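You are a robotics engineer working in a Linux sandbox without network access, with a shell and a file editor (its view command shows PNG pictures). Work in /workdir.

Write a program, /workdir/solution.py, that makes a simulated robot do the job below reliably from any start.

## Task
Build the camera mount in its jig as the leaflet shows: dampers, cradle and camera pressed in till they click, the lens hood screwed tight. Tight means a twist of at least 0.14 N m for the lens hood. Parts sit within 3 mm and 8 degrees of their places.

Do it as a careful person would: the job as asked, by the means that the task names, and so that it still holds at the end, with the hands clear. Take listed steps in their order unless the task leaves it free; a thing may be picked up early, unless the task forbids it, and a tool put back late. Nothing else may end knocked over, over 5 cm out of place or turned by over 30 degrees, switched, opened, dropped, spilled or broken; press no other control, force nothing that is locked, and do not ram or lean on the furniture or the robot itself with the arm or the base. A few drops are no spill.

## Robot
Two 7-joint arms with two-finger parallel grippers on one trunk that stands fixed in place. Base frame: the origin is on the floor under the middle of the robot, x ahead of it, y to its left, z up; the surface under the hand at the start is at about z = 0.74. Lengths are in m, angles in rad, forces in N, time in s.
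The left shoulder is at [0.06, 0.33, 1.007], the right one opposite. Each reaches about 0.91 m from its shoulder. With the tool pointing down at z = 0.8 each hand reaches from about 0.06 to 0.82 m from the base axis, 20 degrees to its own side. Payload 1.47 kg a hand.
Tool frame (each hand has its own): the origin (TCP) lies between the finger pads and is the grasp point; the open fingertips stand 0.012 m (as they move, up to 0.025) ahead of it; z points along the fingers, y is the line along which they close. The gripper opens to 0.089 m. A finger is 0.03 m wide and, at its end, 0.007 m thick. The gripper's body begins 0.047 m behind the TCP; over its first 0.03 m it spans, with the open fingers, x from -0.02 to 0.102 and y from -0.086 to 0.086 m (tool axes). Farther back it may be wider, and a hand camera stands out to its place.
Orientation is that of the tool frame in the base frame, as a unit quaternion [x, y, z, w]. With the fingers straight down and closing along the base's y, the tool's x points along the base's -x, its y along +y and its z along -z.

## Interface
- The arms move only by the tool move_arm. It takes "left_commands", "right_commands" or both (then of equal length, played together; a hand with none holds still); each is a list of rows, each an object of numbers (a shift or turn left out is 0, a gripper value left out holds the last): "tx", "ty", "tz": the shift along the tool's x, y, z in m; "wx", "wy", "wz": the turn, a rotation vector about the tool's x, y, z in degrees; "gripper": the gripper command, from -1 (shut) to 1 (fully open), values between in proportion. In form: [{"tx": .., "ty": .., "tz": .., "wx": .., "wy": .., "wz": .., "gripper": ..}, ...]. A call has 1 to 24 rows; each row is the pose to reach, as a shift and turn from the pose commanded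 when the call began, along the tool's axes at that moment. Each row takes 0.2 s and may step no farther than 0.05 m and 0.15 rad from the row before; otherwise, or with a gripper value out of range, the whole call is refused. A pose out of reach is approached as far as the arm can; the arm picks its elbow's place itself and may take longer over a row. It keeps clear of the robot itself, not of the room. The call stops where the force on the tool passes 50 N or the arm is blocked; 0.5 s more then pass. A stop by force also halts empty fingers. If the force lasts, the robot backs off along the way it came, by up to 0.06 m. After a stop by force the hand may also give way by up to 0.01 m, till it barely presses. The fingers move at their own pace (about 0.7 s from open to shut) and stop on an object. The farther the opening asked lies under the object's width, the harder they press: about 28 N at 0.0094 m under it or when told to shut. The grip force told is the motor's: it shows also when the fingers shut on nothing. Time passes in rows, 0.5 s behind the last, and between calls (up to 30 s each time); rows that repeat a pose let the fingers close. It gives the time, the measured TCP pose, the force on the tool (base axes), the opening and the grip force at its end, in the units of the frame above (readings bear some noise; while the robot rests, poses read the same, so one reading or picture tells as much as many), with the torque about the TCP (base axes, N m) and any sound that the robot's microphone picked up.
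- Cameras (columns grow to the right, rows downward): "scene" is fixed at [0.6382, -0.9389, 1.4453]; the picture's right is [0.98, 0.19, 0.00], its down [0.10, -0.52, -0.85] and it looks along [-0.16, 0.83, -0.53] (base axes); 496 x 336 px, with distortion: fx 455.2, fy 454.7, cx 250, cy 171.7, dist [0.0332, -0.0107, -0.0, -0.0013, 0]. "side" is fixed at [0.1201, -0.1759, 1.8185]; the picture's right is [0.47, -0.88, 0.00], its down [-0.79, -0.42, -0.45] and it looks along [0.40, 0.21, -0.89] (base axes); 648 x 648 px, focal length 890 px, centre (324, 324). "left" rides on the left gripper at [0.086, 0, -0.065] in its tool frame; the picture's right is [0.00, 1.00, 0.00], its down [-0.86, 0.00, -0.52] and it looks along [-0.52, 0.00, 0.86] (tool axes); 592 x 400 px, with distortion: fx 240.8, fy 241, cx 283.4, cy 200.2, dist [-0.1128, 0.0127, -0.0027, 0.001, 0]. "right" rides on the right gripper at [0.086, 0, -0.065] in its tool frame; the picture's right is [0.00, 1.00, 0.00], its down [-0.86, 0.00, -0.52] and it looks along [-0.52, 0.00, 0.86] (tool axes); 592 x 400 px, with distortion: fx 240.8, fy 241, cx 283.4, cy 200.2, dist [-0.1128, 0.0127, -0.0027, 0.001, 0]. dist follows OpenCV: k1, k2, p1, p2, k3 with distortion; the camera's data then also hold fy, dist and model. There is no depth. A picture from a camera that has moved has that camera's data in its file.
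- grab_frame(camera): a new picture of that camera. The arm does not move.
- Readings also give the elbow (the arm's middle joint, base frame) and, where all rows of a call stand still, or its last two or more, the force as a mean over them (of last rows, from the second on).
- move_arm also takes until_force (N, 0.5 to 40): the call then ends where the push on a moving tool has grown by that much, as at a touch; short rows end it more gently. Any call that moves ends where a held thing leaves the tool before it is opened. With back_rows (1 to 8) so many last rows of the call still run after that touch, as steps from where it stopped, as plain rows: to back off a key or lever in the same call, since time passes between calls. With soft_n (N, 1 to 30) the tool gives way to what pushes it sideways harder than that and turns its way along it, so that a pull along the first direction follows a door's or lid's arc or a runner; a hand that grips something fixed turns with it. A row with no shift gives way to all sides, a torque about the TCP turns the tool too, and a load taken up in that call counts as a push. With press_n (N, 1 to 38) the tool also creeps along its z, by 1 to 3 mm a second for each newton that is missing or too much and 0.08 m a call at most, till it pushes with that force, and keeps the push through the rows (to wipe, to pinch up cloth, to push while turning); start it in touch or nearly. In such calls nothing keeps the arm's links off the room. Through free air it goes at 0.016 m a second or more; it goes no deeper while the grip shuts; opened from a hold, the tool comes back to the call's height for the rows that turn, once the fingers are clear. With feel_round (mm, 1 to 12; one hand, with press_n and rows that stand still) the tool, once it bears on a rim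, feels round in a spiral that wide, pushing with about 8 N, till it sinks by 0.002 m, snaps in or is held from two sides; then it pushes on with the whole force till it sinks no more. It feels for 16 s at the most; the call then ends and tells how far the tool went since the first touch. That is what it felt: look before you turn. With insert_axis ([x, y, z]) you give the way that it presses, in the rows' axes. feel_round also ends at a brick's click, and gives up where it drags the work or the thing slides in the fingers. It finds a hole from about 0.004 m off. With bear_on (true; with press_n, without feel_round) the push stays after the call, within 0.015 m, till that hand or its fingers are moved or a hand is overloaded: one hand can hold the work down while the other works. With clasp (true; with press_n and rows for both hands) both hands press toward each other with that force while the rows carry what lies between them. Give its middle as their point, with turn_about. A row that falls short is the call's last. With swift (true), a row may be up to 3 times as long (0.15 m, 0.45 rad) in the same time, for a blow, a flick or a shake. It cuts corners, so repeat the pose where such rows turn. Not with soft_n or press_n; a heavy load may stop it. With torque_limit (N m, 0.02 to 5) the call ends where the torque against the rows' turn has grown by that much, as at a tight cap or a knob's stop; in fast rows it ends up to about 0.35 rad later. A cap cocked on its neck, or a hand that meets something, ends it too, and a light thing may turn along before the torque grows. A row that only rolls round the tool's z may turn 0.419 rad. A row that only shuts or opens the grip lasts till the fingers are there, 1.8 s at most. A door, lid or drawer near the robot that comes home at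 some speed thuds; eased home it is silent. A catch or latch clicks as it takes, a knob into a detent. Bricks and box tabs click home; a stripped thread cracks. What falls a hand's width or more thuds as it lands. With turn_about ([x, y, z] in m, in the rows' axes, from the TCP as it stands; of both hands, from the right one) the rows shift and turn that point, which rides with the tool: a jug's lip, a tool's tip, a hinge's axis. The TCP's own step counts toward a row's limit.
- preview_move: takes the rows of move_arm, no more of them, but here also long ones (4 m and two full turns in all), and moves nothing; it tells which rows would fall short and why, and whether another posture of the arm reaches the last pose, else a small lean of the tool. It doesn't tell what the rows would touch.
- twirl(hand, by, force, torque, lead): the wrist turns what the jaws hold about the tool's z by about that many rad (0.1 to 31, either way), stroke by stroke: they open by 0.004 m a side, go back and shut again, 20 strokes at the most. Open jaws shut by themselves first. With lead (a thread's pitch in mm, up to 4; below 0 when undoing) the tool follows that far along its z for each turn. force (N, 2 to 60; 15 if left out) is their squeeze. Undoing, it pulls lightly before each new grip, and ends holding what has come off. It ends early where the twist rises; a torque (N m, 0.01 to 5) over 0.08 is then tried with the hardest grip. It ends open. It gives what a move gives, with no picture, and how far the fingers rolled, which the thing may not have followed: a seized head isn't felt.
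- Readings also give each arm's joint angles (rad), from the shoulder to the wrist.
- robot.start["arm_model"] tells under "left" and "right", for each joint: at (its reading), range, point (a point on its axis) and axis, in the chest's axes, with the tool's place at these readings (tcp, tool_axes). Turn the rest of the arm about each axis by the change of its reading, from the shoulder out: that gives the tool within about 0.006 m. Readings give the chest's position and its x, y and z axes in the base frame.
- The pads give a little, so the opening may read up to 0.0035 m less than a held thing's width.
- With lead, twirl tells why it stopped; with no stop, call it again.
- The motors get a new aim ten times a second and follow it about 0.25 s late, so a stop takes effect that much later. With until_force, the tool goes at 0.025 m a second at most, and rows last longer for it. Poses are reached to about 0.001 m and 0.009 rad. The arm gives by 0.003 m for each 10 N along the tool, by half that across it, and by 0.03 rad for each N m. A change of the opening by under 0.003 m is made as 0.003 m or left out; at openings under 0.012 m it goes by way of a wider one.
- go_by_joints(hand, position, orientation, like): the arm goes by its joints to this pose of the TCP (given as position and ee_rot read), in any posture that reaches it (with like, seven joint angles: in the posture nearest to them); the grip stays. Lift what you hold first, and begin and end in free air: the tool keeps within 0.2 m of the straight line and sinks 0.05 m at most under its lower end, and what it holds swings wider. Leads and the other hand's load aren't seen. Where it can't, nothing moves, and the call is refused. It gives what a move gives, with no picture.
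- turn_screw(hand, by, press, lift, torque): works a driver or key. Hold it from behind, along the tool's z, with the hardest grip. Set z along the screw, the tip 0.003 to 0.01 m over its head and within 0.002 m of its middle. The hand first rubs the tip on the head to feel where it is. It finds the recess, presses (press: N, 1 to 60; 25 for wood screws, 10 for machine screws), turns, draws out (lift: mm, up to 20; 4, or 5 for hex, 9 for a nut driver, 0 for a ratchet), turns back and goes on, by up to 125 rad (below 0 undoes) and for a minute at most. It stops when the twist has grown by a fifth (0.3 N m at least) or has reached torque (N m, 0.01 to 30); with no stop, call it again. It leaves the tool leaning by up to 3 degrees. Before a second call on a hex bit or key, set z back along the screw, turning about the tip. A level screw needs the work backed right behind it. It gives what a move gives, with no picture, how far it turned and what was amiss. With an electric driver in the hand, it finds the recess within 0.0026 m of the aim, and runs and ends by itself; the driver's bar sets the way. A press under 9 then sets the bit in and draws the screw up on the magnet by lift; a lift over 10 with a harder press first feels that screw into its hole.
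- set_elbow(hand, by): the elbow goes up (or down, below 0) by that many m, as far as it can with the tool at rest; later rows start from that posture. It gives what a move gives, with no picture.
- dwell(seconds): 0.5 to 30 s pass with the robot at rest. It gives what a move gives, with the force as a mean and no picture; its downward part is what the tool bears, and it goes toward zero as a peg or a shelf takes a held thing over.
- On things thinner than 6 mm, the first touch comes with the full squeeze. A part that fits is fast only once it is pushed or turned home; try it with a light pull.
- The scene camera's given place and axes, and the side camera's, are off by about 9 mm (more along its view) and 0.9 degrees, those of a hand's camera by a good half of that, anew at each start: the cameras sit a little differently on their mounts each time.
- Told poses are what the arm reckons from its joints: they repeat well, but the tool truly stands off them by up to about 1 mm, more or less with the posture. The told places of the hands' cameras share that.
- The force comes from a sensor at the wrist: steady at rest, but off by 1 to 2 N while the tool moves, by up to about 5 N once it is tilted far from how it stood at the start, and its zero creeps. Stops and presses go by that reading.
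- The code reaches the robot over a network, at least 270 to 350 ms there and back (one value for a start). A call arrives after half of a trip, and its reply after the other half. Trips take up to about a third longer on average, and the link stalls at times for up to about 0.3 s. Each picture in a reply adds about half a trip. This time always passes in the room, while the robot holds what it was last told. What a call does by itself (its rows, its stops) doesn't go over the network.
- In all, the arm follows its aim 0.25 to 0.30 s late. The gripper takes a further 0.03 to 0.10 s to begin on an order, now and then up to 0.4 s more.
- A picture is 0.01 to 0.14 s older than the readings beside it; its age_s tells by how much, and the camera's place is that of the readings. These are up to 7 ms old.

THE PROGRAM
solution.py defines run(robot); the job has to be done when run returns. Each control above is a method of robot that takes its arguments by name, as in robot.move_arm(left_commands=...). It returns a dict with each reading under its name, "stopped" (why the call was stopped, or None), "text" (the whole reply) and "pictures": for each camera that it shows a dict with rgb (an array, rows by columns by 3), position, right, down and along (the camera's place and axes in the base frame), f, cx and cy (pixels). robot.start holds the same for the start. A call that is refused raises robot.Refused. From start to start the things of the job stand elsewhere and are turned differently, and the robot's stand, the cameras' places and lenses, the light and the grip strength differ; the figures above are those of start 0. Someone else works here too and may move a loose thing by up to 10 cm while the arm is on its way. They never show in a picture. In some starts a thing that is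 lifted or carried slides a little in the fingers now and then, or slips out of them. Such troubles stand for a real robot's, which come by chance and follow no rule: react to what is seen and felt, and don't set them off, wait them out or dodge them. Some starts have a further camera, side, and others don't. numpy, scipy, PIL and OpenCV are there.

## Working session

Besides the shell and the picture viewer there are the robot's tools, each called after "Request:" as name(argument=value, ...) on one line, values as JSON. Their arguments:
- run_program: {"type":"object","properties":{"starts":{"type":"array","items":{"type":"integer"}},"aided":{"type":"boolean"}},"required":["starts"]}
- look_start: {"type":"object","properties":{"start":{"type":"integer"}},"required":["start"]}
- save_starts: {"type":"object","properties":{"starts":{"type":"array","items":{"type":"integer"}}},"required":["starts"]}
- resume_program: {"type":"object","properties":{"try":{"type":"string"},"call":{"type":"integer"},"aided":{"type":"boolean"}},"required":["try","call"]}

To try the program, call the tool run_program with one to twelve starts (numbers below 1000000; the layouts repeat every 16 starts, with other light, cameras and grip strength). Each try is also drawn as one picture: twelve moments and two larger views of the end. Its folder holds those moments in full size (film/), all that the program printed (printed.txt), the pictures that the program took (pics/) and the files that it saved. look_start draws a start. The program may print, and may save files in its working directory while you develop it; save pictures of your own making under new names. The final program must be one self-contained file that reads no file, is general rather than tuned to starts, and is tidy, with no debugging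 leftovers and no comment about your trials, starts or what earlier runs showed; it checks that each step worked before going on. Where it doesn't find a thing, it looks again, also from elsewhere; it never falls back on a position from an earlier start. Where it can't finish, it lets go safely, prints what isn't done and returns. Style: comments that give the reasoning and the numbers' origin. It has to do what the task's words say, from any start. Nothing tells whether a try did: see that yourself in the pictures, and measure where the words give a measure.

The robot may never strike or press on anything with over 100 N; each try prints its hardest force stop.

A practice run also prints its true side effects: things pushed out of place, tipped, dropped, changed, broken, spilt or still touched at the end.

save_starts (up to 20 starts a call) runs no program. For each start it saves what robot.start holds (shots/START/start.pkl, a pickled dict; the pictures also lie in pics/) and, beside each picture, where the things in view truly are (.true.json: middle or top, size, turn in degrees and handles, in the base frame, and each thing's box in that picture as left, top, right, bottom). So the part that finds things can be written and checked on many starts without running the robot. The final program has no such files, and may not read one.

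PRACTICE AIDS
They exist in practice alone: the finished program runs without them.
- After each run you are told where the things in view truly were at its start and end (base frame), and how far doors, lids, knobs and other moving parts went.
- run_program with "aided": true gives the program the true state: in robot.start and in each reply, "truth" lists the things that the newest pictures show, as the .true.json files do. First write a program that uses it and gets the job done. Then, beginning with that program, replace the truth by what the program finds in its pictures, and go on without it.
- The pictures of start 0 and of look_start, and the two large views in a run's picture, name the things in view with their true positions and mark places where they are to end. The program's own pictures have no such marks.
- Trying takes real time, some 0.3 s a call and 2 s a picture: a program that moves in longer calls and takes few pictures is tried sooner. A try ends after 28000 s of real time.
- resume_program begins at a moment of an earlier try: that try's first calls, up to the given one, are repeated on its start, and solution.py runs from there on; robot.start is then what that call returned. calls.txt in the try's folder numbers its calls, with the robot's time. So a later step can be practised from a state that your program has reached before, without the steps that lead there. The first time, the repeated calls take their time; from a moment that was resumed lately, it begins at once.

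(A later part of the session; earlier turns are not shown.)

```bash
cd /workdir; sed -n 380,730p dev/p5_job.py
```

```text
    def sight(self, arm, kind, P, spread):
        """Correct a resting part's pose by one picture."""
        P, share = fit(kind.posed(P[2, 2]).layers, [arm.look()], P, (spread, spread, 0.01, 0.01, 0.01, spread),
                       reach=3 + 2 * spread)
        if share < kind.sure - 0.22:                    # from the fingers' place less of it shows clearly
            raise Setback(f"the {kind.name} is not where it was")
        return P

    def close_in(self, hold):
        """Bring the open fingers round a part, with a look from above and one from there."""
        arm, kind, grasp = hold.arm, hold.kind, hold.grasp
        top = max(self.table.level + CLEAR, max(piece[:, 2].max() for piece in moved(hold.place, kind.solid)) + 0.012)
        out = way_out(hold.tool) * (top - apply(hold.tool, hand_skin(round(grasp.opening / MM)))[:, 2].min())
        self.travel(self.use(arm), shifted(hold.tool, out + UP * 0.005))
        arm.grip(grasp.opening)
        hold.place = self.sight(arm, kind, hold.place, 3)
        arm.settle(shifted(hold.tool, out))
        if arm.feel(-out, 2.5 * MM):
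            raise Setback(f"the fingers met something on the way to the {kind.name}")
        hold.place = self.sight(arm, kind, hold.place, 1)
        arm.settle(hold.tool)

    def seize(self, arm, kind, grasp):
        arm.grip(0)
        if abs(arm.gap - grasp.gap) > 2.5 * MM:
            raise Setback(f"the fingers missed the {kind.name}")
        arm.load = Hold(arm, kind, grasp, inv(grasp.tool))

    def pick(self, hold):
        self.close_in(hold)
        self.seize(hold.arm, hold.kind, hold.grasp)
        self.leads[hold.kind] = [lead for lead in self.leads[hold.kind] if flat_distance(lead, hold.place[:3, 3]) > 0.012]
        if hold.kind is CRADLES:
            self.unhook(hold.arm, hold.place)

    def unhook(self, arm, P):
        """A cradle that fell with a hole over a stem is turned level about it; aslant it would jam and lift the plate."""
        holes = [apply(P, np.r_[seat[:2, 3], -5 * MM]) for seat in DAMPERS.seats]
        hooked = [hole for hole, seat in itertools.product(holes, DAMPERS.seats)
                  if flat_distance(hole, apply(self.plate, seat[:3, 3])) < 6 * MM]
        if hooked:
            pivot = max(hooked, key=lambda hole: hole[2])
            arm.line(pose(pivot, swing(P[:3, 2], UP)) @ pose(-pivot) @ arm.tool, 4 * MM)

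    def let_go(self, arm):
        opening, arm.load = arm.load.grasp.opening, None
        arm.grip(opening)

    def see_load(self, arm):
        """Measure the part in the fingers, where it may have slid; returns the picture."""
        load, view = arm.load, arm.look()
        if abs(arm.gap - load.grasp.gap) > 3 * MM:
            raise Setback(f"the {load.kind.name} has slipped")
        # Over the dark assembly the camera's body is told by its lightness.  Little of a held part
        # shows, so each guess of how far it slid down and swung between the pads is tried by itself.
        layers = [("light" if name == "pale" else name, *rest) for name, *rest in load.kind.layers]
        P, share = None, 0
        for swung, slid in itertools.product((0, 6, -6, 14, -14), (0, 3, 6, 10)):
            guess = shifted(view.tool @ pose(rotation=about("y", swung)) @ load.place, -way_out(view.tool) * slid * MM)
            spread = (0.4, 0.3, 0.8, 0.1, 0.7, 0.1) if P is None else (0.8, 0.3, 2, 0.1, 3, 0.1)
            tried = fit(layers, [view], guess, spread, view.tool[:3, :3], 4)
            if P is None or tried[1] > share + 0.1:
                P, share = tried
            if share > 0.9 * load.kind.sure:
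                break
        if share < 0.6 * load.kind.sure:
            raise Setback(f"the {load.kind.name} is not seen in the fingers")
        load.place = inv(view.tool) @ P
        view.fingers += moved(P, load.kind.solid)
        return view

    def set_down(self, hold):
        if hold is None:
            raise Setback("there is no free place on the table")
        arm = hold.arm
        self.travel(arm, shifted(hold.place @ inv(arm.load.place), UP * CLEAR))
        arm.line(shifted(hold.place @ inv(arm.load.place), UP * 0.025))
        arm.feel(-UP * 0.03, 1.4 * MM)
        self.let_go(arm)
        self.leads[hold.kind].insert(0, hold.place[:3, 3])
        self.table.enter(moved(hold.place, hold.kind.solid))

    def put_away(self, arm):
        """Set the load down in the open, however it now sits in the fingers."""
        self.set_down(self.resting_place(arm, arm.load.kind, replace(arm.load.grasp, tool=inv(arm.load.place))))

    def shift(self, kind, P, endings=None):
        """Take a part to a resting place; tells whether a hand could get at it."""
        picks = [self.hold(arm, kind, grasp, P) for arm in self.arms.values() for grasp in kind.grasps]
        for pick in sorted(filter(None, picks), key=lambda pick: pick.cost)[:4]:
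            place = self.resting_place(pick.arm, kind, pick.grasp, endings)
            if place:
                self.pick(pick)
                self.set_down(place)
                return True
        return False

    def drag(self, P):
        """Draw a damper that has rolled against something 30 mm into the open; tells whether a hand could.

        Fingertips 14 mm apart cage its ball from above.  They meet it 6 mm over its middle, just
        higher than the fixtures, and feel their way there from 3 mm above.
        """
        ball, clearance, drags = apply(P, UP * BALL * MM), self.table.clearance(), []
        for arm, yaw, lean, across, sign in itertools.product(self.arms.values(), range(0, 360, 15), (0, 15),
                                                              (0, 9, -9), (1, -1)):
            R = about("z", arm.bearing(P)) @ about("y", -lean) @ attitude(yaw)          # leaning, it reaches farther
            T = pose(ball + UP * 9 * MM - R @ [across * MM, 0, fingertip(14 * MM)], R)
            path = np.linspace(0, sign * 0.03 * unit(R[:, 1] * [1, 1, 0]), 4)
            if (all(self.table.room(apply(shifted(T, by), hand_skin(14))) for by in path)
                    and all(arm.posture(shifted(T, by)) is not None for by in (path[-1], UP * CLEAR))):
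                cost = arm.strain(T) + (lean + abs(across)) / 3 - clearance[tuple(cell_of(ball + path).T)].sum() / (4 * MM)
                drags.append((Hold(arm, DAMPERS, Grasp(inv(P) @ T, 0, 14 * MM, 0, "shift"), P, cost), path[-1]))
        if drags:
            hold, way = min(drags, key=lambda drag: drag[0].cost)
            self.close_in(hold)
            hold.arm.feel(-UP * 6 * MM, 1 * MM)
            hold.arm.unhindered(hold.arm.nudge(way))
            self.leads[DAMPERS].insert(0, self.leads[DAMPERS].pop() + way)
        return bool(drags)

    def make_room(self, spot):
        """Take away the nearest loose part that is within a hand's reach (90 mm) of a spot."""
        distance, kind, i = min(((flat_distance(lead, spot), kind, i) for kind in KINDS
                                 for i, lead in enumerate(self.leads[kind]) if flat_distance(lead, spot) > 0.015),
                                key=lambda entry: entry[0], default=(1, None, None))
        if distance < 0.09:
            self.leads[kind].insert(0, self.leads[kind].pop(i))
            self.shift(kind, self.find(kind))

    def hand_over(self, giver):
        """Pass the load to the other hand, which takes it by its top and has its own camera below, out of the way.

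        For a damper that is held by its ball the hands lean 45 degrees toward each other.  For a
        part that is held by its foot they lie level, and their fingers pass each other.
        """
        kind, taker = giver.load.kind, self.arms[OTHER[giver.name]]
        grasp, hand = kind.grasps[0], hand_skin(round(kind.grasps[0].opening / MM))
        lean, heights = (45, (0.11, 0.14, 0.26)) if kind is DAMPERS else (90, (0.2, 0.26))
        for best, x, height, heading in itertools.product((-1, -2), (0.46, 0.5, 0.42), heights, (0, 15, -15, 30, -30)):
            taking = pose((x, 0, self.table.level + height), attitude(-taker.side * 90 + heading, -lean))
            D = taking @ inv(grasp.tool)
            giving = sorted((D @ turn @ inv(giver.load.place) for turn in kind.turns),
                            key=lambda T: T[:3, 2] @ taking[:3, 0] if kind is DAMPERS else T[0, 0])[best]
            stations = [taking @ pose((0, y, z)) for y, z in ((0, -0.14), (-0.04, -0.05), (0.04, -0.05), (0, 0))]
            if all(arm.posture(T) is not None and self.table.room(apply(T, hand)) >= 9
                   for arm, T in [(giver, giving), (giver, giving @ pose((0, 0, -0.1)))] + [(taker, T) for T in stations]):
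                break
        else:
            raise Setback("the hands have no place to meet")
        self.travel(giver, giving)
        taker.grip(grasp.opening)
        self.travel(taker, stations[0])
        try:
            D = giver.tool @ inv(giving) @ D
            views = []
            for T in stations[1:3]:
                taker.line(T, 0.02)
                views.append(taker.look())
                views[-1].fingers += moved(giver.tool, fingers(giver.gap)[:2])
            D, share = fit(kind.layers, views, D, (3, 3, 3, 6, 6, 0.01), D[:3, :3], reach=10)
            if share < 0.6 * kind.sure:
                raise Setback(f"the {kind.name} is not seen in the fingers")
            taker.line(D @ grasp.tool @ pose((0, 0, -0.02)), 0.02)
            if taker.feel(taker.tool[:3, 2] * 0.02):
                raise Setback("the hands touched")
            taker.settle(D @ grasp.tool)
            self.seize(taker, kind, grasp)
        except Setback:
            taker.grip(grasp.opening)
            taker.line(taker.tool @ pose((0, 0, -0.14)), 0.02)
            self.park(taker)
            raise
        self.let_go(giver)
        giver.line(giver.tool @ pose((0, 0, -0.1)), 0.02)
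        self.park(giver)
        return taker

    def press(self, arm, unloaded, goal_height, limit):
        """Push the load down till it clicks or the force reaches the limit, then take the push off.

        Returns how far over its goal it stood.  In its lead-in a part stops 1 to 3 mm short;
        if it bears 7 N more than 5 mm short, it is on the rim.  The arm gives like a spring
        (1.3 N/mm) and slides outward as it does, so each step leans 0.3 toward the shoulder,
        and it yields 0.25 mm to each newton felt from the side.
        """
        start, sent = arm.tool[:3, 3], np.zeros(3)
        inward = unit((arm.shoulder - start) * [1, 1, 0])
        for _ in range(25):
            push, short = arm.force - unloaded, (arm.tool @ arm.load.place)[2, 3] - goal_height
            if arm.clicked or push[2] > (min(limit, 7) if short > 5 * MM else limit):
                break
            step = (0.3 * inward * (push[2] > 1) - UP) * 3 * MM + 0.25 * MM * push * [1, 1, 0]
            sent += step
            arm.unhindered(arm.nudge(step))
        arm.nudge(0.95 * (arm.tool[:3, 3] - start - sent), 4 * MM)
        return short

    def insert(self, arm):
        """Put the load in a free seat; if none is in reach with this grasp, on the table to be gripped anew."""
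        load, kind = arm.load, arm.load.kind
        hold = self.hold_at_seat(arm, kind, load.grasp)
        if hold is None:
            return self.put_away(arm)
        seat, height = inv(self.plate) @ hold.place, hold.place[2, 3]

        def over_rim(by):
            return shifted(self.plate @ seat @ inv(load.place), UP * (kind.lead_in + by))

        self.travel(arm, over_rim(0.03))
        arm.clicked = False
        for _ in range(3):
            self.see_load(arm)
            arm.line(over_rim(0.005), 0.012)
            drift = self.drift(self.see_load(arm))
            arm.settle(shifted(over_rim(0.005), drift))
            unloaded = arm.force
            arm.feel(-UP * (kind.lead_in + 0.007), 1.3 * MM)
            if self.press(arm, unloaded, height, kind.push) > 5 * MM and not arm.clicked:
                arm.rows([np.eye(4)] * 3, press_n=10, feel_round=3.5, insert_axis=(arm.tool[:3, :3].T @ -UP).tolist())
                self.press(arm, unloaded, height, kind.push)
            if arm.clicked or kind is HOODS:
                break
            arm.line(shifted(arm.tool, UP * 0.03), 0.012)
        else:
            raise Setback(f"the {kind.name} did not click")
        self.let_go(arm)
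        self.fitted.append((kind, hold.seat))
        self.update_table()
        self.inspect(arm)

    def mount(self, kind):
        """Fit one part; one that can't be fitted from where it lies is first set down in the open."""
        P = self.find(kind)
        endings = {(arm, grasp): self.hold_at_seat(arm, kind, grasp)
                   for arm in self.arms.values() for grasp in kind.grasps if grasp.use == "fit"}
        pick = self.plan(kind, P, endings)
        if pick:
            fitter = self.arms[OTHER[pick.arm.name]] if pick.grasp.use == "pass" else pick.arm
            if fitter is not self.measured_by:
                self.inspect(fitter)
            self.pick(pick)
            self.insert(self.hand_over(pick.arm) if pick.grasp.use == "pass" else pick.arm)
        elif not (self.shift(kind, P, endings) or kind is DAMPERS and self.drag(P)):
            self.table.enter(moved(P, kind.solid))
            self.make_room(P[:3, 3])
            raise Setback(f"no hand can get at the {kind.name}")

    def screw(self):
        """Screw the hood down its thread (0.8 mm a turn, 3 turns) and measure the twist that it then holds.

        The strokes keep to the middle of the wrist's range, since at its ends the elbow would swing round.
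        """
        seat = HOODS.seats[0]
        hold = cheapest(self.hold(arm, HOODS, HOODS.grasps[0], self.plate @ seat) for arm in self.arms.values())
        if hold is None:
            raise Setback("no hand can stand upright over the hood")
        arm = hold.arm
        if arm is not self.measured_by:
            self.inspect(arm)
        self.close_in(hold)
        for _ in range(12):
            arm.line(pose(np.r_[self.plate[:2, 3], arm.tool[2, 3]], attitude(180 + arm.bearing(self.plate) + 75)))
            stopped = arm.call("twirl", hand=arm.name, by=np.radians(150), force=15, torque=0.18, lead=0.8)
            arm.unhindered(stopped, "twist")
            self.screwed += arm.reply["fingers rolled"]
            if stopped:
                break
        if self.screwed < 4 * np.pi or not stopped:     # it is cocked, or hasn't taken: off with it, to begin anew
            self.screwed = 0
            if "come off" in str(arm.call("twirl", hand=arm.name, by=-8 * np.pi, force=40, lead=-0.8)):
                self.vacate(seat)
                self.seize(arm, HOODS, hold.grasp)
            raise Setback("the lens hood did not run down its thread")
        self.seize(arm, HOODS, hold.grasp)
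        unloaded = arm.read("torque")[2]
        for _ in range(25):
            arm.unhindered(arm.rows([pose(rotation=about("z", 0.6))] * 3))      # up to 0.15 N m more each time
            twist = abs(arm.read("torque")[2] - unloaded)
            if twist > 0.185:                           # the 0.14 asked for, and twice the sensor's noise
                break
        self.let_go(arm)
        if twist <= 0.185:
            raise Setback("the lens hood is not tight")
        self.tight = True
        if arm.popped:
            self.inspect(arm)

    def recover(self):
        """After a setback: set down what is still held, open the fingers, and see where a lost part fell."""
        for arm in self.arms.values():
            if not arm.parked:
                arm.call("dwell", seconds=0.5)          # for fresh readings
                if arm.load and arm.gap < 3 * MM:
                    arm.load, self.leads = None, None
                if arm.load:
                    self.put_away(arm)
                elif arm.read("grip_force") > 5:
                    arm.grip(arm.gap + 0.014)

    def withdraw(self, arm):
        """Get the hand clear; a part for which no free place was reached is lowered onto what is below."""
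        if arm.load:
            arm.feel(-UP * 0.15)
            self.let_go(arm)
        self.park(arm)

    def undone(self):
        return ([f"{len(self.open_seats(kind))} x {kind.name} not fitted" for kind in KINDS if self.open_seats(kind)]
                + ["the lens hood is not tight"] * (not self.tight))

    def advance(self):
        """Do the next thing that is to be done."""
        missing = [kind for kind in KINDS if self.open_seats(kind)]
        if self.jig is None:
            self.get_bearings()
        elif self.leads is None:
            self.take_stock(self.survey())
        elif missing:
            self.mount(missing[0])
        else:
            self.screw()

    def attempt(self, step, *arguments):
        """Run a step and tell whether it worked; unreadable pictures show up as errors in the arithmetic."""
        try:
            step(*arguments)
        except (Setback, self.refused, ValueError, cv2.error) as trouble:
            print("Setback:", trouble)
            self.setbacks, self.measured_by = self.setbacks + 1, None
            return False
        return True


def run(robot):
    job, well = Job(robot), True
    for step in itertools.count():
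        if well and not job.undone() or step > 24 + 6 * len(job.fitted):        # a smooth job takes nine steps
            break
        well = job.attempt(job.advance if well else job.recover)
    if not well:
        job.attempt(job.recover)
    for arm in job.arms.values():
        if not job.attempt(job.withdraw, arm):
            job.attempt(job.withdraw, arm)
    print("Not done: " + "; ".join(job.undone()) if job.undone() else "The camera mount is built.")
```

```bash
cd /workdir; cat tr.sh; cat dev/probe8.py; cat dev/p6_dbg.py; grep -E "FOUND|PICK|SETDOWN|LAID|HANDOVER|>>>" runs/031_start337/trace.txt | cut -c1-200 | head -70
```

```text
#!/bin/bash
# tr.sh RUN FROM TO [all]
awk -v a=$2 -v b=$3 '{n=substr($0,2,4)+0} n>=a&&n<=b' runs/$1/trace.txt | { if [ "$4" = all ]; then cat; else grep -v '   \. '; fi; } | sed 's/<mount//; s/<insert//; s/look_from<//; s/STOP stopped in row/STOP/; s/^\[ *\([0-9]*\) *[0-9.]*\]/\1/; s/  */ /g; s/\[ /[/g' | cut -c1-${W:-175}


# DEV ONLY: turn the cradle, camera and hood over before they are fitted
_done = set()
_mount = Job.mount
def _lay(self, kind):
    if kind.fallen and kind.name not in _done:
        _done.add(kind.name)
        P = self.find(kind)
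        g = kind.grasps[0]
        pick = cheapest(self.hold(a, kind, g, P) for a in self.arms.values())
        if pick:
            self.pick(pick)
            foot = next(g for g in kind.grasps if g.use == 'pass')
            pick.arm.load.kind = replace(kind.fallen, grasps=[foot], sure=0.1)
            try: taker = self.hand_over(pick.arm)
            finally:
                for a in self.arms.values():
                    if a.load: a.load.kind = kind
            self.put_away(taker); _w('LAID', kind.name); self.leads = None
            return
    _mount(self, kind)
Job.mount = _lay


# ================================================================ DEV ONLY: logging by wrapping
import pickle, sys, time, traceback
np.set_printoptions(suppress=True, precision=1, linewidth=200)
_L = dict(views=[], truth=[], job=None, f=open("trace.txt", "w"), n=0, t=0)
def _w(*a): print(f"[{_L['n']:4d} {_L['t']:6.1f}]", *a, file=_L['f'], flush=True)
_TN = {"damper": "rubber damper", "cradle": "camera cradle", "camera": "mapping camera", "lens hood": "lens hood", "plate": "hanger plate"}
def _err(name, P):
    T = [t for t in _L['truth'] or [] if t['name'] == _TN[name]]
    s = f"{name} at {np.round(P[:3,3]*1e3,1)} tilt {angle(P[:3,2],UP):.1f}"
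    if not T: return s
    t = min(T, key=lambda t: np.linalg.norm(np.array(t['centre']) - P[:3, 3]))
    e = (P[:3, 3] - t['centre'] - (UP * .002 if name == 'plate' else 0)) * 1e3
    y = wrap(np.degrees(np.arctan2(P[1, 0], P[0, 0])) - t['yaw'], 180)
    return s + f" ERR {e} truetilt {t['tilt']}" + (f" yaw {y:.1f}" if name in ('cradle', 'camera', 'plate') else '')
def _wrap(cls, name, after=None, before=None):
    old = getattr(cls, name)
    def new(self, *a, **k):
        if before: before(self, *a, **k)
        r = old(self, *a, **k)
        if after: after(self, r, *a, **k)
        return r
    setattr(cls, name, new)
def _called(self, r, control, **k):
    _L['n'] += 1; _L['t'] = self.reply['time_s']
    who = '<'.join(f.name for f in traceback.extract_stack()[-3::-1] if f.name not in ('new', 'rows', 'run', '<module>', '_run', 'advance', 'attempt', '_run_code', '_run_module_as_main'))[:46]
    ex = {k: v for k, v in self.reply.items() if k in ('heard', 'fingers rolled', 'strokes') or 'short' in k}
    _w(f"   . {self.name[0]} {who} p{np.round(self.tool[:3,3]*1e3,1)} F{self.force} Tz{self.read('torque')[2]} g{self.gap*1e3:.1f} q3 {self.joints[2]:.2f} q7 {self.joints[6]:.2f}", ex or '', ('STOP ' + r[:110]) if r else '')
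_wrap(Arm, 'call', _called)
def _look(self):
    r = self.robot.grab_frame(camera=self.name); _L['n'] += 1
    pic = r["pictures"][self.name]; _L['truth'] = r.get('truth')
    tag = '<'.join(f.name for f in traceback.extract_stack()[-2::-1] if f.name not in ('new', 'run', '<module>', '_run', 'advance', 'attempt', '_run_code', '_run_module_as_main'))[:60]
    tool = camera_pose(pic) @ inv(self.told_mount); p = dict(pic); p['rgb'] = cv2.imencode('.png', pic['rgb'])[1]
    _L['views'].append(dict(tag=tag, cam=self.name, pic=p, tool=tool, gap=self.gap, truth=_L['truth'], mount=self.mount, plate=_L['job'].plate,
                            load=self.load and (self.load.kind.name, self.load.place)))
    _w(f"   view {len(_L['views'])-1} {tag}")
    return View(pic, self, tool)
Arm.look = _look
_fit = fit
def fit(layers, views, T, *a, **k):
    P, share = _fit(layers, views, T, *a, **k)
    who = traceback.extract_stack()[-2].name
    if who != 'best_fit':
        name = next((kd.name for kd in KINDS if kd.layers[0][1] is layers[0][1]), 'plate')
        _w(f"  fit {who} share {share:.2f} moved {(P[:3,3]-T[:3,3])*1e3} turn {np.degrees(rotvec(P[:3,:3]@T[:3,:3].T))}", _err(name, P) if who != 'get_bearings' else P[:3, 3] * 1e3)
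    return P, share
def _h(h): return h and f"{h.arm.name} {h.kind.name} grasp {h.kind.grasps.index(h.grasp) if h.grasp in h.kind.grasps else '?'} {h.grasp.use} cost {h.cost:.1f} roll {h.arm.roll(h.tool):.0f} lean {angle(h.tool[:3,2],-UP):.0f}"
_wrap(Bench, 'find', lambda s, P, kind: _w('FOUND', _err(kind.name, P)))
_wrap(Bench, 'take_stock', lambda s, r, v: _w('STOCK level', round(s.table.level * 1e3, 1), {k.name: [np.round(p * 1e3).tolist() for p in l] for k, l in s.leads.items()}))
_wrap(Job, 'pick', before=lambda s, h: _w('PICK', _h(h)))
_wrap(Job, 'set_down', before=lambda s, h: _w('SETDOWN', _h(h), h and h.place[:3, 3] * 1e3))
_wrap(Job, 'hand_over', before=lambda s, a: _w('HANDOVER'))
_wrap(Job, 'insert', before=lambda s, a: _w('INSERT'))
_wrap(Job, 'screw', before=lambda s: _w('SCREW'))
def _depth(s, arm):
    P = arm.tool @ arm.load.place
    return min(((P[:3, 3] - (s.plate @ seat)[:3, 3]) * 1e3 for seat in arm.load.kind.seats), key=np.linalg.norm)
_wrap(Job, 'press', lambda s, r, arm, *u: _w('PRESSED', arm.load.kind.name, arm.clicked, round(r*1e3,1), _depth(s, arm)), lambda s, arm, *u: _w('CONTACT', arm.load.kind.name, _depth(s, arm)))
_print = print
def print(*a, **k):
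    if 'file' not in k: _w('>>>', *a, (traceback.format_exc()[-700:] if len(a) > 1 and not isinstance(a[1], Setback) else '')); a = (f"[{_L['n']}]",) + tuple(str(x)[:70].replace('\n', '') for x in a)
    if 'file' not in k and 'Setback' in a[1]:
        _L['s'] = _L.get('s', 0) + 1
        if _L['s'] > 5: return
    _print(*a, **k)
_wrap(Bench, '__init__', lambda s, r, robot: _L.update(job=s))
_run = run
def run(robot):
    t = time.process_time()
    try: _run(robot)
    except Exception: print(traceback.format_exc()[-900:].replace('\n', ' | ')[-150:]); _w(traceback.format_exc())
    finally:
        j = _L['job']
        pickle.dump(dict(log=_L['views'], things=[], plate=j.plate, leaflet=j.leaflet, level=j.table.level, loose=j.table.loose.astype(np.uint8)), open('log.pkl', 'wb'))
        print(f"sim {_L['t']:.0f} s, cpu {time.process_time()-t:.0f} s, {len(_L['views'])} views")
[  44  100.6] FOUND damper at [668.6 105.1 761.6] tilt 0.0 ERR [ 0.6 -0.9  1.6] truetilt 0
[  44  100.6] PICK left damper grasp 0 fit cost 3.4 roll -7 lean 0
[  75  151.0] FOUND damper at [706.5 192.7 761.2] tilt 0.0 ERR [ 0.5 -0.3  1.2] truetilt 0
[  75  151.0] PICK left damper grasp 0 fit cost 3.9 roll -43 lean 0
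[ 109  207.5] FOUND damper at [469.4 147.8 761.2] tilt 0.0 ERR [ 0.4 -0.2  1.2] truetilt 0
[ 109  207.5] PICK left damper grasp 0 fit cost 3.5 roll -7 lean 0
[ 142  260.9] FOUND damper at [367.1 209.8 760.8] tilt 0.0 ERR [ 0.1 -0.2  0.8] truetilt 0
[ 142  260.9] PICK left damper grasp 0 fit cost 3.7 roll -7 lean 0
[ 176  323.7] FOUND cradle at [411.5 -64.8 747.5] tilt 0.0 ERR [ 0.5 -0.8  0.5] truetilt 0 yaw 0.1
[ 176  323.7] PICK right cradle grasp 0 fit cost 1.9 roll -6 lean 0
[ 185  340.7] HANDOVER
[ 203  381.2] SETDOWN left cradle grasp ? pass cost 2.7 roll 0 lean 0 [430.  -40.  746.7]
[ 208  396.9] LAID cradle
[ 228  433.0] FOUND cradle at [430.7 -40.5 747.6] tilt 180.0
[ 228  433.0] PICK right cradle grasp 14 pass cost 4.9 roll -79 lean 0
[ 237  453.8] HANDOVER
[ 285  550.6] FOUND camera at [635.4 -43.7 766.3] tilt 0.0 ERR [ 0.4 -0.7  0.3] truetilt 0 yaw 0.0
[ 285  550.6] PICK left camera grasp 0 fit cost 2.4 roll -29 lean 0
[ 298  582.1] HANDOVER
[ 315  619.4] SETDOWN right camera grasp ? pass cost 2.1 roll -8 lean 0 [450.  -20.  766.2]
[ 321  636.8] LAID camera
[ 345  678.8] FOUND camera at [458.2 -20.6 765.4] tilt 180.0 ERR [ 1.2 -0.6 -0.6] truetilt 180 yaw -0.3
[ 345  678.8] PICK right camera grasp 42 pass cost 6.1 roll -8 lean 0
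[ 355  701.9] HANDOVER
[ 369  733.2] >>> Setback: the hands touched 
[ 370  734.5] SETDOWN right camera grasp ? pass cost 1.7 roll -1 lean 0 [ 450.  -100.   766.2]
[ 380  754.8] FOUND camera at [ 450.4 -100.3  765.8] tilt 180.0 ERR [ 0.4 -1.3 -0.2] truetilt 180 yaw -0.2
[ 387  778.1] PICK right camera grasp 42 pass cost 5.7 roll -1 lean 0
[ 396  798.5] HANDOVER
[ 440  882.7] FOUND lens hood at [442.1  81.9 749.7] tilt 0.0 ERR [ 0.1 -0.1  0.7] truetilt 0
[ 440  882.7] PICK left lens hood grasp 0 fit cost 1.7 roll -2 lean 0
[ 447  897.3] HANDOVER
[ 463  934.8] SETDOWN right lens hood grasp ? pass cost 2.7 roll 16 lean 0 [470.   60.  749.2]
[ 470  954.2] LAID lens hood
[ 494 1000.4] FOUND lens hood at [471.4  60.5 748.4] tilt 180.0 ERR [ 0.4 -0.5 -0.6] truetilt 180
[ 502 1019.9] PICK left lens hood grasp 17 pass cost 5.5 roll 0 lean 0
[ 514 1050.4] HANDOVER
[ 590 1280.3] >>> The camera mount is built. 
[ 590 1280.3] >>> sim 1280 s, cpu 76 s, 128 views 
```

```bash
cd /workdir; W=190 ./tr.sh 031_start337 355 370 all; echo; W=190 ./tr.sh 031_start337 396 412 all; echo; grep -E "FOUND|PICK|SETDOWN|LAID|HANDOVER|>>>" runs/031_start345/trace.txt | cut -c1-160 | sed -n 9,60p
```

```text
355 . r grip<seize<pick<_lay p[458.2 -21.8 796.7] F[-0.4 0.3 1.4] Tz-0.03 g58.0 q3 0.53 q7 0.36 
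355 HANDOVER
356 . r line<travel<hand_over<_lay p[457.5 -22.1 859.1] F[0.2 0. -0.5] Tz-0.01 g58.0 q3 0.58 q7 0.28 
357 . r line<travel<hand_over<_lay p[460.3 -44.7 940.3] F[0.6 0.1 -0.5] Tz0.05 g58.0 q3 0.82 q7 -1.09 
358 . l grip<hand_over<_lay p[420.2 659.7 1080.4] F[-0.4 -0.4 -0.4] Tz0.0 g54.0 q3 0.15 q7 -0.04 
359 . l line<travel<hand_over<_lay p[460. 139.7 939.1] F[0.2 -0.5 -1.4] Tz0.0 g54.0 q3 0.46 q7 0.51 
360 . l line<hand_over<_lay p[420.5 50.6 940.4] F[0. -0.7 -1.2] Tz0.02 g54.0 q3 0.58 q7 0.44 
361 view 86 hand_over<_lay
362 . l line<hand_over<_lay p[500.1 49.4 940.2] F[-0.2 -0.6 -1. ] Tz0.05 g54.0 q3 0.54 q7 0.54 
363 view 87 hand_over<_lay
363 fit hand_over share 0.46 moved [-0. 0.3 0.5] turn [-0.8 0. 0. ] camera at [460.3 -13.1 940.8] tilt 90.9 ERR [0.3 0.9 -0.2] truetilt 90 yaw 34.3
364 . l line<hand_over<_lay p[460.5 23.2 940.8] F[0.9 1.8 -1.6] Tz0.01 g55.3 q3 0.59 q7 0.47 
365 . l nudge<feel<hand_over<_lay p[460.3 18.6 940.1] F[1. 1.6 -1.8] Tz0.02 g55.6 q3 0.59 q7 0.47 STOP 5 (left hand): the force on the tool changed by as much as was asked; the commanded pos
366 . l grip<hand_over<_lay p[460. 18.2 940.2] F[0.9 1.5 -1.7] Tz0.06 g55.6 q3 0.59 q7 0.47 
367 . l line<hand_over<_lay p[460.5 157.7 938.5] F[-0.1 -0.8 -1.3] Tz0.03 g54.0 q3 0.41 q7 0.50 
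368 . l line<travel<park<hand_over<_lay p[420.4 660.1 1079.1] F[-0.6 -0.4 -0.5] Tz0.01 g54.0 q3 0.05 q7 -0.04 
369 . l by_joints<park<hand_over<_lay p[419.7 660.1 1080. ] F[-0.5 -0.3 -0.1] Tz0.01 g54.0 q3 0.05 q7 -0.04 
369 >>> Setback: the hands touched 
370 . r recover p[462. -48.3 940.3] F[0.6 0.1 -0.7] Tz0.05 g58.0 q3 0.81 q7 -1.08 
370 SETDOWN right camera grasp ? pass cost 1.7 roll -1 lean 0 [450. -100. 766.2]

396 . r grip<seize<pick<_lay p[450.2 -100.6 797.6] F[-0.3 0.3 2.7] Tz-0.03 g58.0 q3 0.59 q7 0.21 
396 HANDOVER
397 . r line<travel<hand_over<_lay p[450.8 -101.3 858.7] F[0.5 0.1 -1.1] Tz-0.02 g58.0 q3 0.65 q7 0.09 
398 . r line<travel<hand_over<_lay p[460.4 -45.6 940.8] F[0.4 0.2 -0.5] Tz0.04 g58.0 q3 0.71 q7 -1.08 
399 . l grip<hand_over<_lay p[420. 660.3 1080.4] F[-0.4 -0.4 -0.4] Tz0.02 g54.0 q3 -0.01 q7 -0.04 
400 . l line<travel<hand_over<_lay p[462.6 139.7 939.9] F[-0.1 -0.6 -1. ] Tz0.04 g54.0 q3 0.31 q7 0.50 
401 . l line<hand_over<_lay p[420. 50.3 940.4] F[-0.4 -0.4 -1.3] Tz0.08 g54.0 q3 0.43 q7 0.44 
402 view 94 hand_over<_lay
403 . l line<hand_over<_lay p[500.8 49.1 940.2] F[0. -0.4 -1. ] Tz0.03 g54.0 q3 0.41 q7 0.54 
404 view 95 hand_over<_lay
404 fit hand_over share 0.47 moved [-0.3 1.4 0.7] turn [-1.1 0. -0.1] camera at [460.2 -13. 941.5] tilt 91.1 ERR [0.2 1. 0.5] truetilt 89 yaw -24.2
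405 . l line<hand_over<_lay p[459.8 22. 940.6] F[-0.7 3.6 -1.1] Tz-0.03 g55.6 q3 0.45 q7 0.47 
406 . l nudge<feel<hand_over<_lay p[459.5 1.1 941.2] F[-0.2 -0.5 -1.2] Tz0.04 g54.0 q3 0.47 q7 0.47 
407 . l line<settle<hand_over<_lay p[460.9 1.3 941.3] F[-0.6 -0.2 -1.6] Tz0.12 g54.0 q3 0.47 q7 0.48 
408 . l line<settle<hand_over<_lay p[459.3 0.2 941.1] F[-0.3 -0.6 -1.2] Tz0.07 g54.0 q3 0.47 q7 0.47 
409 . l grip<seize<hand_over<_lay p[460.1 0.5 941.1] F[0.2 -0.5 -1.3] Tz-0.06 g40.0 q3 0.47 q7 0.47 
410 . r grip<let_go<hand_over<_lay p[460.4 -45.5 940.9] F[0.5 0.4 0.7] Tz0.07 g72.4 q3 0.71 q7 -1.08 
411 . r line<hand_over<_lay p[459.6 -145.6 940.8] F[0.6 0.3 1.1] Tz0.05 g72.4 q3 0.58 q7 -1.05 
412 . r by_joints<park<hand_over<_lay p[419.8 -659.7 1080.1] F[0.4 0.3 0.8] Tz-0.02 g72.4 q3 0.09 q7 -0.04 
412 INSERT

[ 200  350.4] FOUND cradle at [ 442.4 -103.2  747.9] tilt 0.0 ERR [-0.6 -0.2  0.9] truetilt 0 yaw -0.1
[ 200  350.4] PICK right cradle grasp 0 fit cost 2.3 roll 57 lean 0
[ 209  368.2] HANDOVER
[ 223  398.1] SETDOWN left cradle grasp ? pass cost 2.2 roll 9 lean 0 [430.  20. 747.]
[ 228  413.3] LAID cradle
[ 250  453.5] FOUND cradle at [430.   19.1 755.9] tilt 0.0
[ 250  453.5] PICK left cradle grasp 0 fit cost 4.6 roll 10 lean 0
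[ 257  467.1] >>> Setback: the fingers missed the cradle 
[ 265  477.4] FOUND cradle at [430.1  19.1 757.6] tilt 1.1
[ 269  483.8] PICK left cradle grasp 0 fit cost 4.8 roll 10 lean 1
[ 276  497.0] >>> Setback: the fingers missed the cradle 
[ 284  506.9] FOUND cradle at [430.2  19.3 756.2] tilt 0.0
[ 288  513.5] PICK left cradle grasp 0 fit cost 4.6 roll 10 lean 0
[ 298  531.2] >>> Setback: the fingers missed the cradle 
[ 306  542.3] FOUND cradle at [429.9  19.4 755. ] tilt 0.0
[ 310  548.8] PICK left cradle grasp 0 fit cost 4.6 roll 10 lean 0
[ 320  567.1] >>> Setback: the fingers missed the cradle 
[ 328  577.7] FOUND cradle at [430.1  19.3 755.6] tilt 0.0
[ 332  583.9] PICK left cradle grasp 0 fit cost 4.6 roll 10 lean 0
[ 340  600.0] >>> Setback: the fingers missed the cradle 
[ 348  609.5] FOUND cradle at [430.2  19.  756.1] tilt 0.0
[ 352  615.3] PICK left cradle grasp 0 fit cost 4.6 roll 10 lean 0
[ 359  628.6] >>> Setback: the fingers missed the cradle 
[ 367  639.1] FOUND cradle at [430.   19.3 755.4] tilt 0.0
[ 371  644.6] PICK left cradle grasp 0 fit cost 4.6 roll 10 lean 0
[ 381  661.6] >>> Setback: the fingers missed the cradle 
[ 389  671.6] FOUND cradle at [430.2  19.1 756. ] tilt 0.0 ERR [-0.8 -0.9 10. ] truetilt 180 yaw -0.2
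[ 393  677.9] PICK left cradle grasp 0 fit cost 4.6 roll 10 lean 0
[ 401  692.3] >>> Setback: the fingers missed the cradle 
[ 409  703.6] FOUND cradle at [430.   19.2 757.6] tilt 0.4 ERR [-1.  -0.8 11.6] truetilt 180 yaw -0.1
[ 413  710.5] PICK left cradle grasp 0 fit cost 4.7 roll 10 lean 0
[ 421  725.4] >>> Setback: the fingers missed the cradle 
[ 429  737.5] FOUND cradle at [430.4  19.1 755.7] tilt 0.0 ERR [-0.6 -0.9  9.7] truetilt 180 yaw -0.1
[ 433  744.6] PICK left cradle grasp 0 fit cost 4.6 roll 10 lean 0
[ 442  761.2] >>> Setback: the fingers missed the cradle 
[ 450  770.9] FOUND cradle at [430.1  19.4 755.9] tilt 0.0
[ 454  778.2] PICK left cradle grasp 0 fit cost 4.6 roll 10 lean 0
[ 463  793.8] >>> Setback: the fingers missed the cradle 
[ 471  804.1] FOUND cradle at [430.   19.5 755.7] tilt 0.0
[ 475  809.2] PICK left cradle grasp 0 fit cost 4.6 roll 10 lean 0
[ 482  822.5] >>> Setback: the fingers missed the cradle 
[ 491  834.2] FOUND cradle at [430.3  19.3 756.3] tilt 0.0 ERR [-0.7 -0.7 10.3] truetilt 180 yaw -0.2
[ 495  840.4] PICK left cradle grasp 0 fit cost 4.6 roll 10 lean 0
[ 502  853.6] >>> Setback: the fingers missed the cradle 
[ 510  864.8] FOUND cradle at [429.9  19.2 747.1] tilt 180.0 ERR [-1.1 -0.8  1.1] truetilt 180 yaw -0.2
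[ 517  883.0] PICK left cradle grasp 14 pass cost 4.5 roll 9 lean 0
[ 528  910.2] HANDOVER
[ 572  998.9] FOUND camera at [ 644.3 -246.9  767.5] tilt 0.0 ERR [-0.7  0.1  1.5] truetilt 0 yaw 0.4
[ 572  998.9] PICK right camera grasp 0 fit cost 2.1 roll -37 lean 0
[ 580 1015.8] HANDOVER
[ 597 1051.0] SETDOWN left camera grasp ? pass cost 2.7 roll -5 lean 0 [430.  -40.  766.5]
[ 602 1067.2] LAID camera
```

```bash
cd /workdir; W=190 ./tr.sh 031_start345 240 258 | head -30; cat dev/rv.py; cat /tmp/v2.py; cat dev/t10.py
```

```text
240 view 61 survey
242 view 62 survey
244 view 63 survey
244 STOCK level 740.5 {'damper': [], 'cradle': [[430.0, 19.0, 752.0]], 'camera': [[644.0, -247.0, 783.0], [438.0, 16.0, 760.0]], 'lens hood': [[663.0, -98.0, 753.0]]}
248 view 64 peek<find<_lay
250 view 65 peek<find<_lay
250 FOUND cradle at [430. 19.1 755.9] tilt 0.0
250 PICK left cradle grasp 0 fit cost 4.6 roll 10 lean 0
253 view 66 sight<close_in<pick<_lay
253 fit sight share 1.00 moved [-0.5 0.4 0. ] turn [0. 0. 0.] cradle at [429.6 19.5 755.9] tilt 0.0
256 view 67 sight<close_in<pick<_lay
256 fit sight share 1.00 moved [0. 0.1 0. ] turn [0. 0. 0.] cradle at [429.6 19.7 755.9] tilt 0.0
257 >>> Setback: the fingers missed the cradle 
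# replay views of a run
from off import *
import sys
ALL=('p0_head','p1_arm','p1b_shapes','p2_view','p3_table','p4_parts','p5_job')
ns=load(*ALL); globals().update(ns)
np.set_printoptions(suppress=True,precision=2,linewidth=200)
def views(run,which=None):
    d=pickle.load(open(f'/workdir/runs/{run}/log.pkl','rb')); arms={h:FakeArm(h) for h in('left','right')}; V={}
    for e in d['log']: arms[e['cam']].mount=e['mount']
    first=set()
    for i,e in enumerate(d['log']):
        if which is not None and i not in which and e['cam'] in first: continue
        first.add(e['cam'])
        a=arms[e['cam']]; a.tool=e['tool']; a.gap=e['gap']; p=dict(e['pic']); p['rgb']=cv2.imdecode(p['rgb'],1)
        v=View(p,a,a.tool); v.tag=e['tag']; v.truth=e['truth']; v.raw=p['rgb']; v.plate=e['plate']; v.load=e['load']; V[i]=v
    return d,V
KN={k.name:k for k in KINDS}
def job_of(run,d,V):
    n=int(run.split('start')[1]); r=FakeRobot(n%16); r.Refused=KeyError; j=Job(r)
    j.plate=j.jig=d['plate']; j.leaflet=d['leaflet']; j.table.level=d['level']; j.update_table()
    for v in V.values(): j.arms[v.arm.name].mount=v.arm.mount
    return j
def hpic(t,c,n=50,k=5):
    i,j=cell_of(c); w=t.heights[i-n:i+n,j-n:j+n][::-1,::-1]
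    im=cv2.applyColorMap(np.clip(w*4.5,0,255).astype(np.uint8),cv2.COLORMAP_JET)[...,::-1].copy(); im[w==0]=255
    return cv2.resize(im,None,fx=k,fy=k,interpolation=cv2.INTER_NEAREST)
import sys; sys.path.insert(0,'/workdir/dev')
from rv import *
ims=[]
for run,i,c,half in eval(sys.argv[1]):
    d,V=views(run,[i]); v=V[i]; u=v.project(np.array(c))
    im=cv2.resize(cv2.getRectSubPix(v.raw,(2*half,2*half),tuple(map(float,u))),(330,330),interpolation=cv2.INTER_CUBIC)
    cv2.putText(im,f'{run[-3:]}:{i}',(5,15),0,.5,(255,255,0)); ims.append(im)
save(tile(ims,4))
# re-measure all FOUND events offline
from rv import *
import re,time
TN={"damper": "rubber damper", "cradle": "camera cradle", "camera": "mapping camera", "lens hood": "lens hood"}
res={}
for run in sys.argv[1:]:
    txt=open(f'/workdir/runs/{run}/trace.txt').read().split('\n'); last=None; ev=[]
    for l in txt:
        m=re.search(r' view (\d+) ',l)
        if m: last=int(m.group(1))
        m=re.search(r'FOUND (.*?) at \[(.*?)\] tilt (\S+)',l)
        if m: ev.append((m.group(1),np.array(m.group(2).split(),float)*1e-3,last,float(m.group(3))))
    ev=ev[:9]
    d,V=views(run,[i for e in ev for i in (e[2]-1,e[2])])
    for name,p,i,tilt in ev:
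        k=KN[name]; vs=[V[i-1],V[i]]
        pts=sorted(sightings(k,vs,d['level'],moved(d['leaflet'],LEAFLET)),key=lambda q:np.linalg.norm(q[:2]-p[:2]))
        pt=pts[0] if pts and np.linalg.norm(pts[0][:2]-p[:2])<.03 else p+UP*k.patch*MM
        t0=time.time(); P=measure(k,vs,pt,d['level']); dt=time.time()-t0
        T=[t for t in V[i].truth if t['name']==TN[name]]
        if P is None or not T: print(run,name,i,'NONE',P is None); continue
        t=min(T,key=lambda t:np.linalg.norm(np.array(t['centre'])-P[:3,3])); e=(P[:3,3]-t['centre'])*1e3; et=angle(P[:3,2],UP)-t['tilt']
        res.setdefault(name,[]).append(np.r_[e,et,dt])
        if np.abs(e).max()>2.2 or abs(et)>3 or t['tilt'] not in(0,90): print(run,name,i,e,round(et,1),t['tilt'],'old tilt',tilt)
for n,r in res.items(): r=np.array(r); print(n,len(r),r.mean(0),r.std(0))
```

```bash
cd /workdir/dev; export OMP_NUM_THREADS=1; python3 /tmp/v2.py "[('031_start345',64,(.43,.019,.75),110),('031_start345',65,(.43,.019,.75),110),('031_start337',56,(.43,-.04,.75),110),('031_start345',48,(.442,-.103,.75),110)]"; grep -n "view" ../runs/031_start345/trace.txt | sed -n 44,54p
```

```text
199:[ 159  283.1]    view 43 look_from<peek<inspect<insert<mount<_lay
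202:[ 161  285.6]    view 44 look_from<peek<find<mount<_lay
204:[ 163  288.0]    view 45 look_from<peek<find<mount<_lay
209:[ 166  293.0]    view 46 sight<close_in<pick<mount<_lay
213:[ 169  298.8]    view 47 sight<close_in<pick<mount<_lay
220:[ 174  305.6]    view 48 see_load<insert<mount<_lay
223:[ 176  307.8]    view 49 see_load<insert<mount<_lay
242:[ 191  331.0]    view 50 look_from<peek<inspect<insert<mount<_lay
244:[ 193  333.4]    view 51 look_from<peek<inspect<insert<mount<_lay
250:[ 198  348.1]    view 52 look_from<peek<find<_lay
252:[ 200  350.4]    view 53 look_from<peek<find<_lay
```

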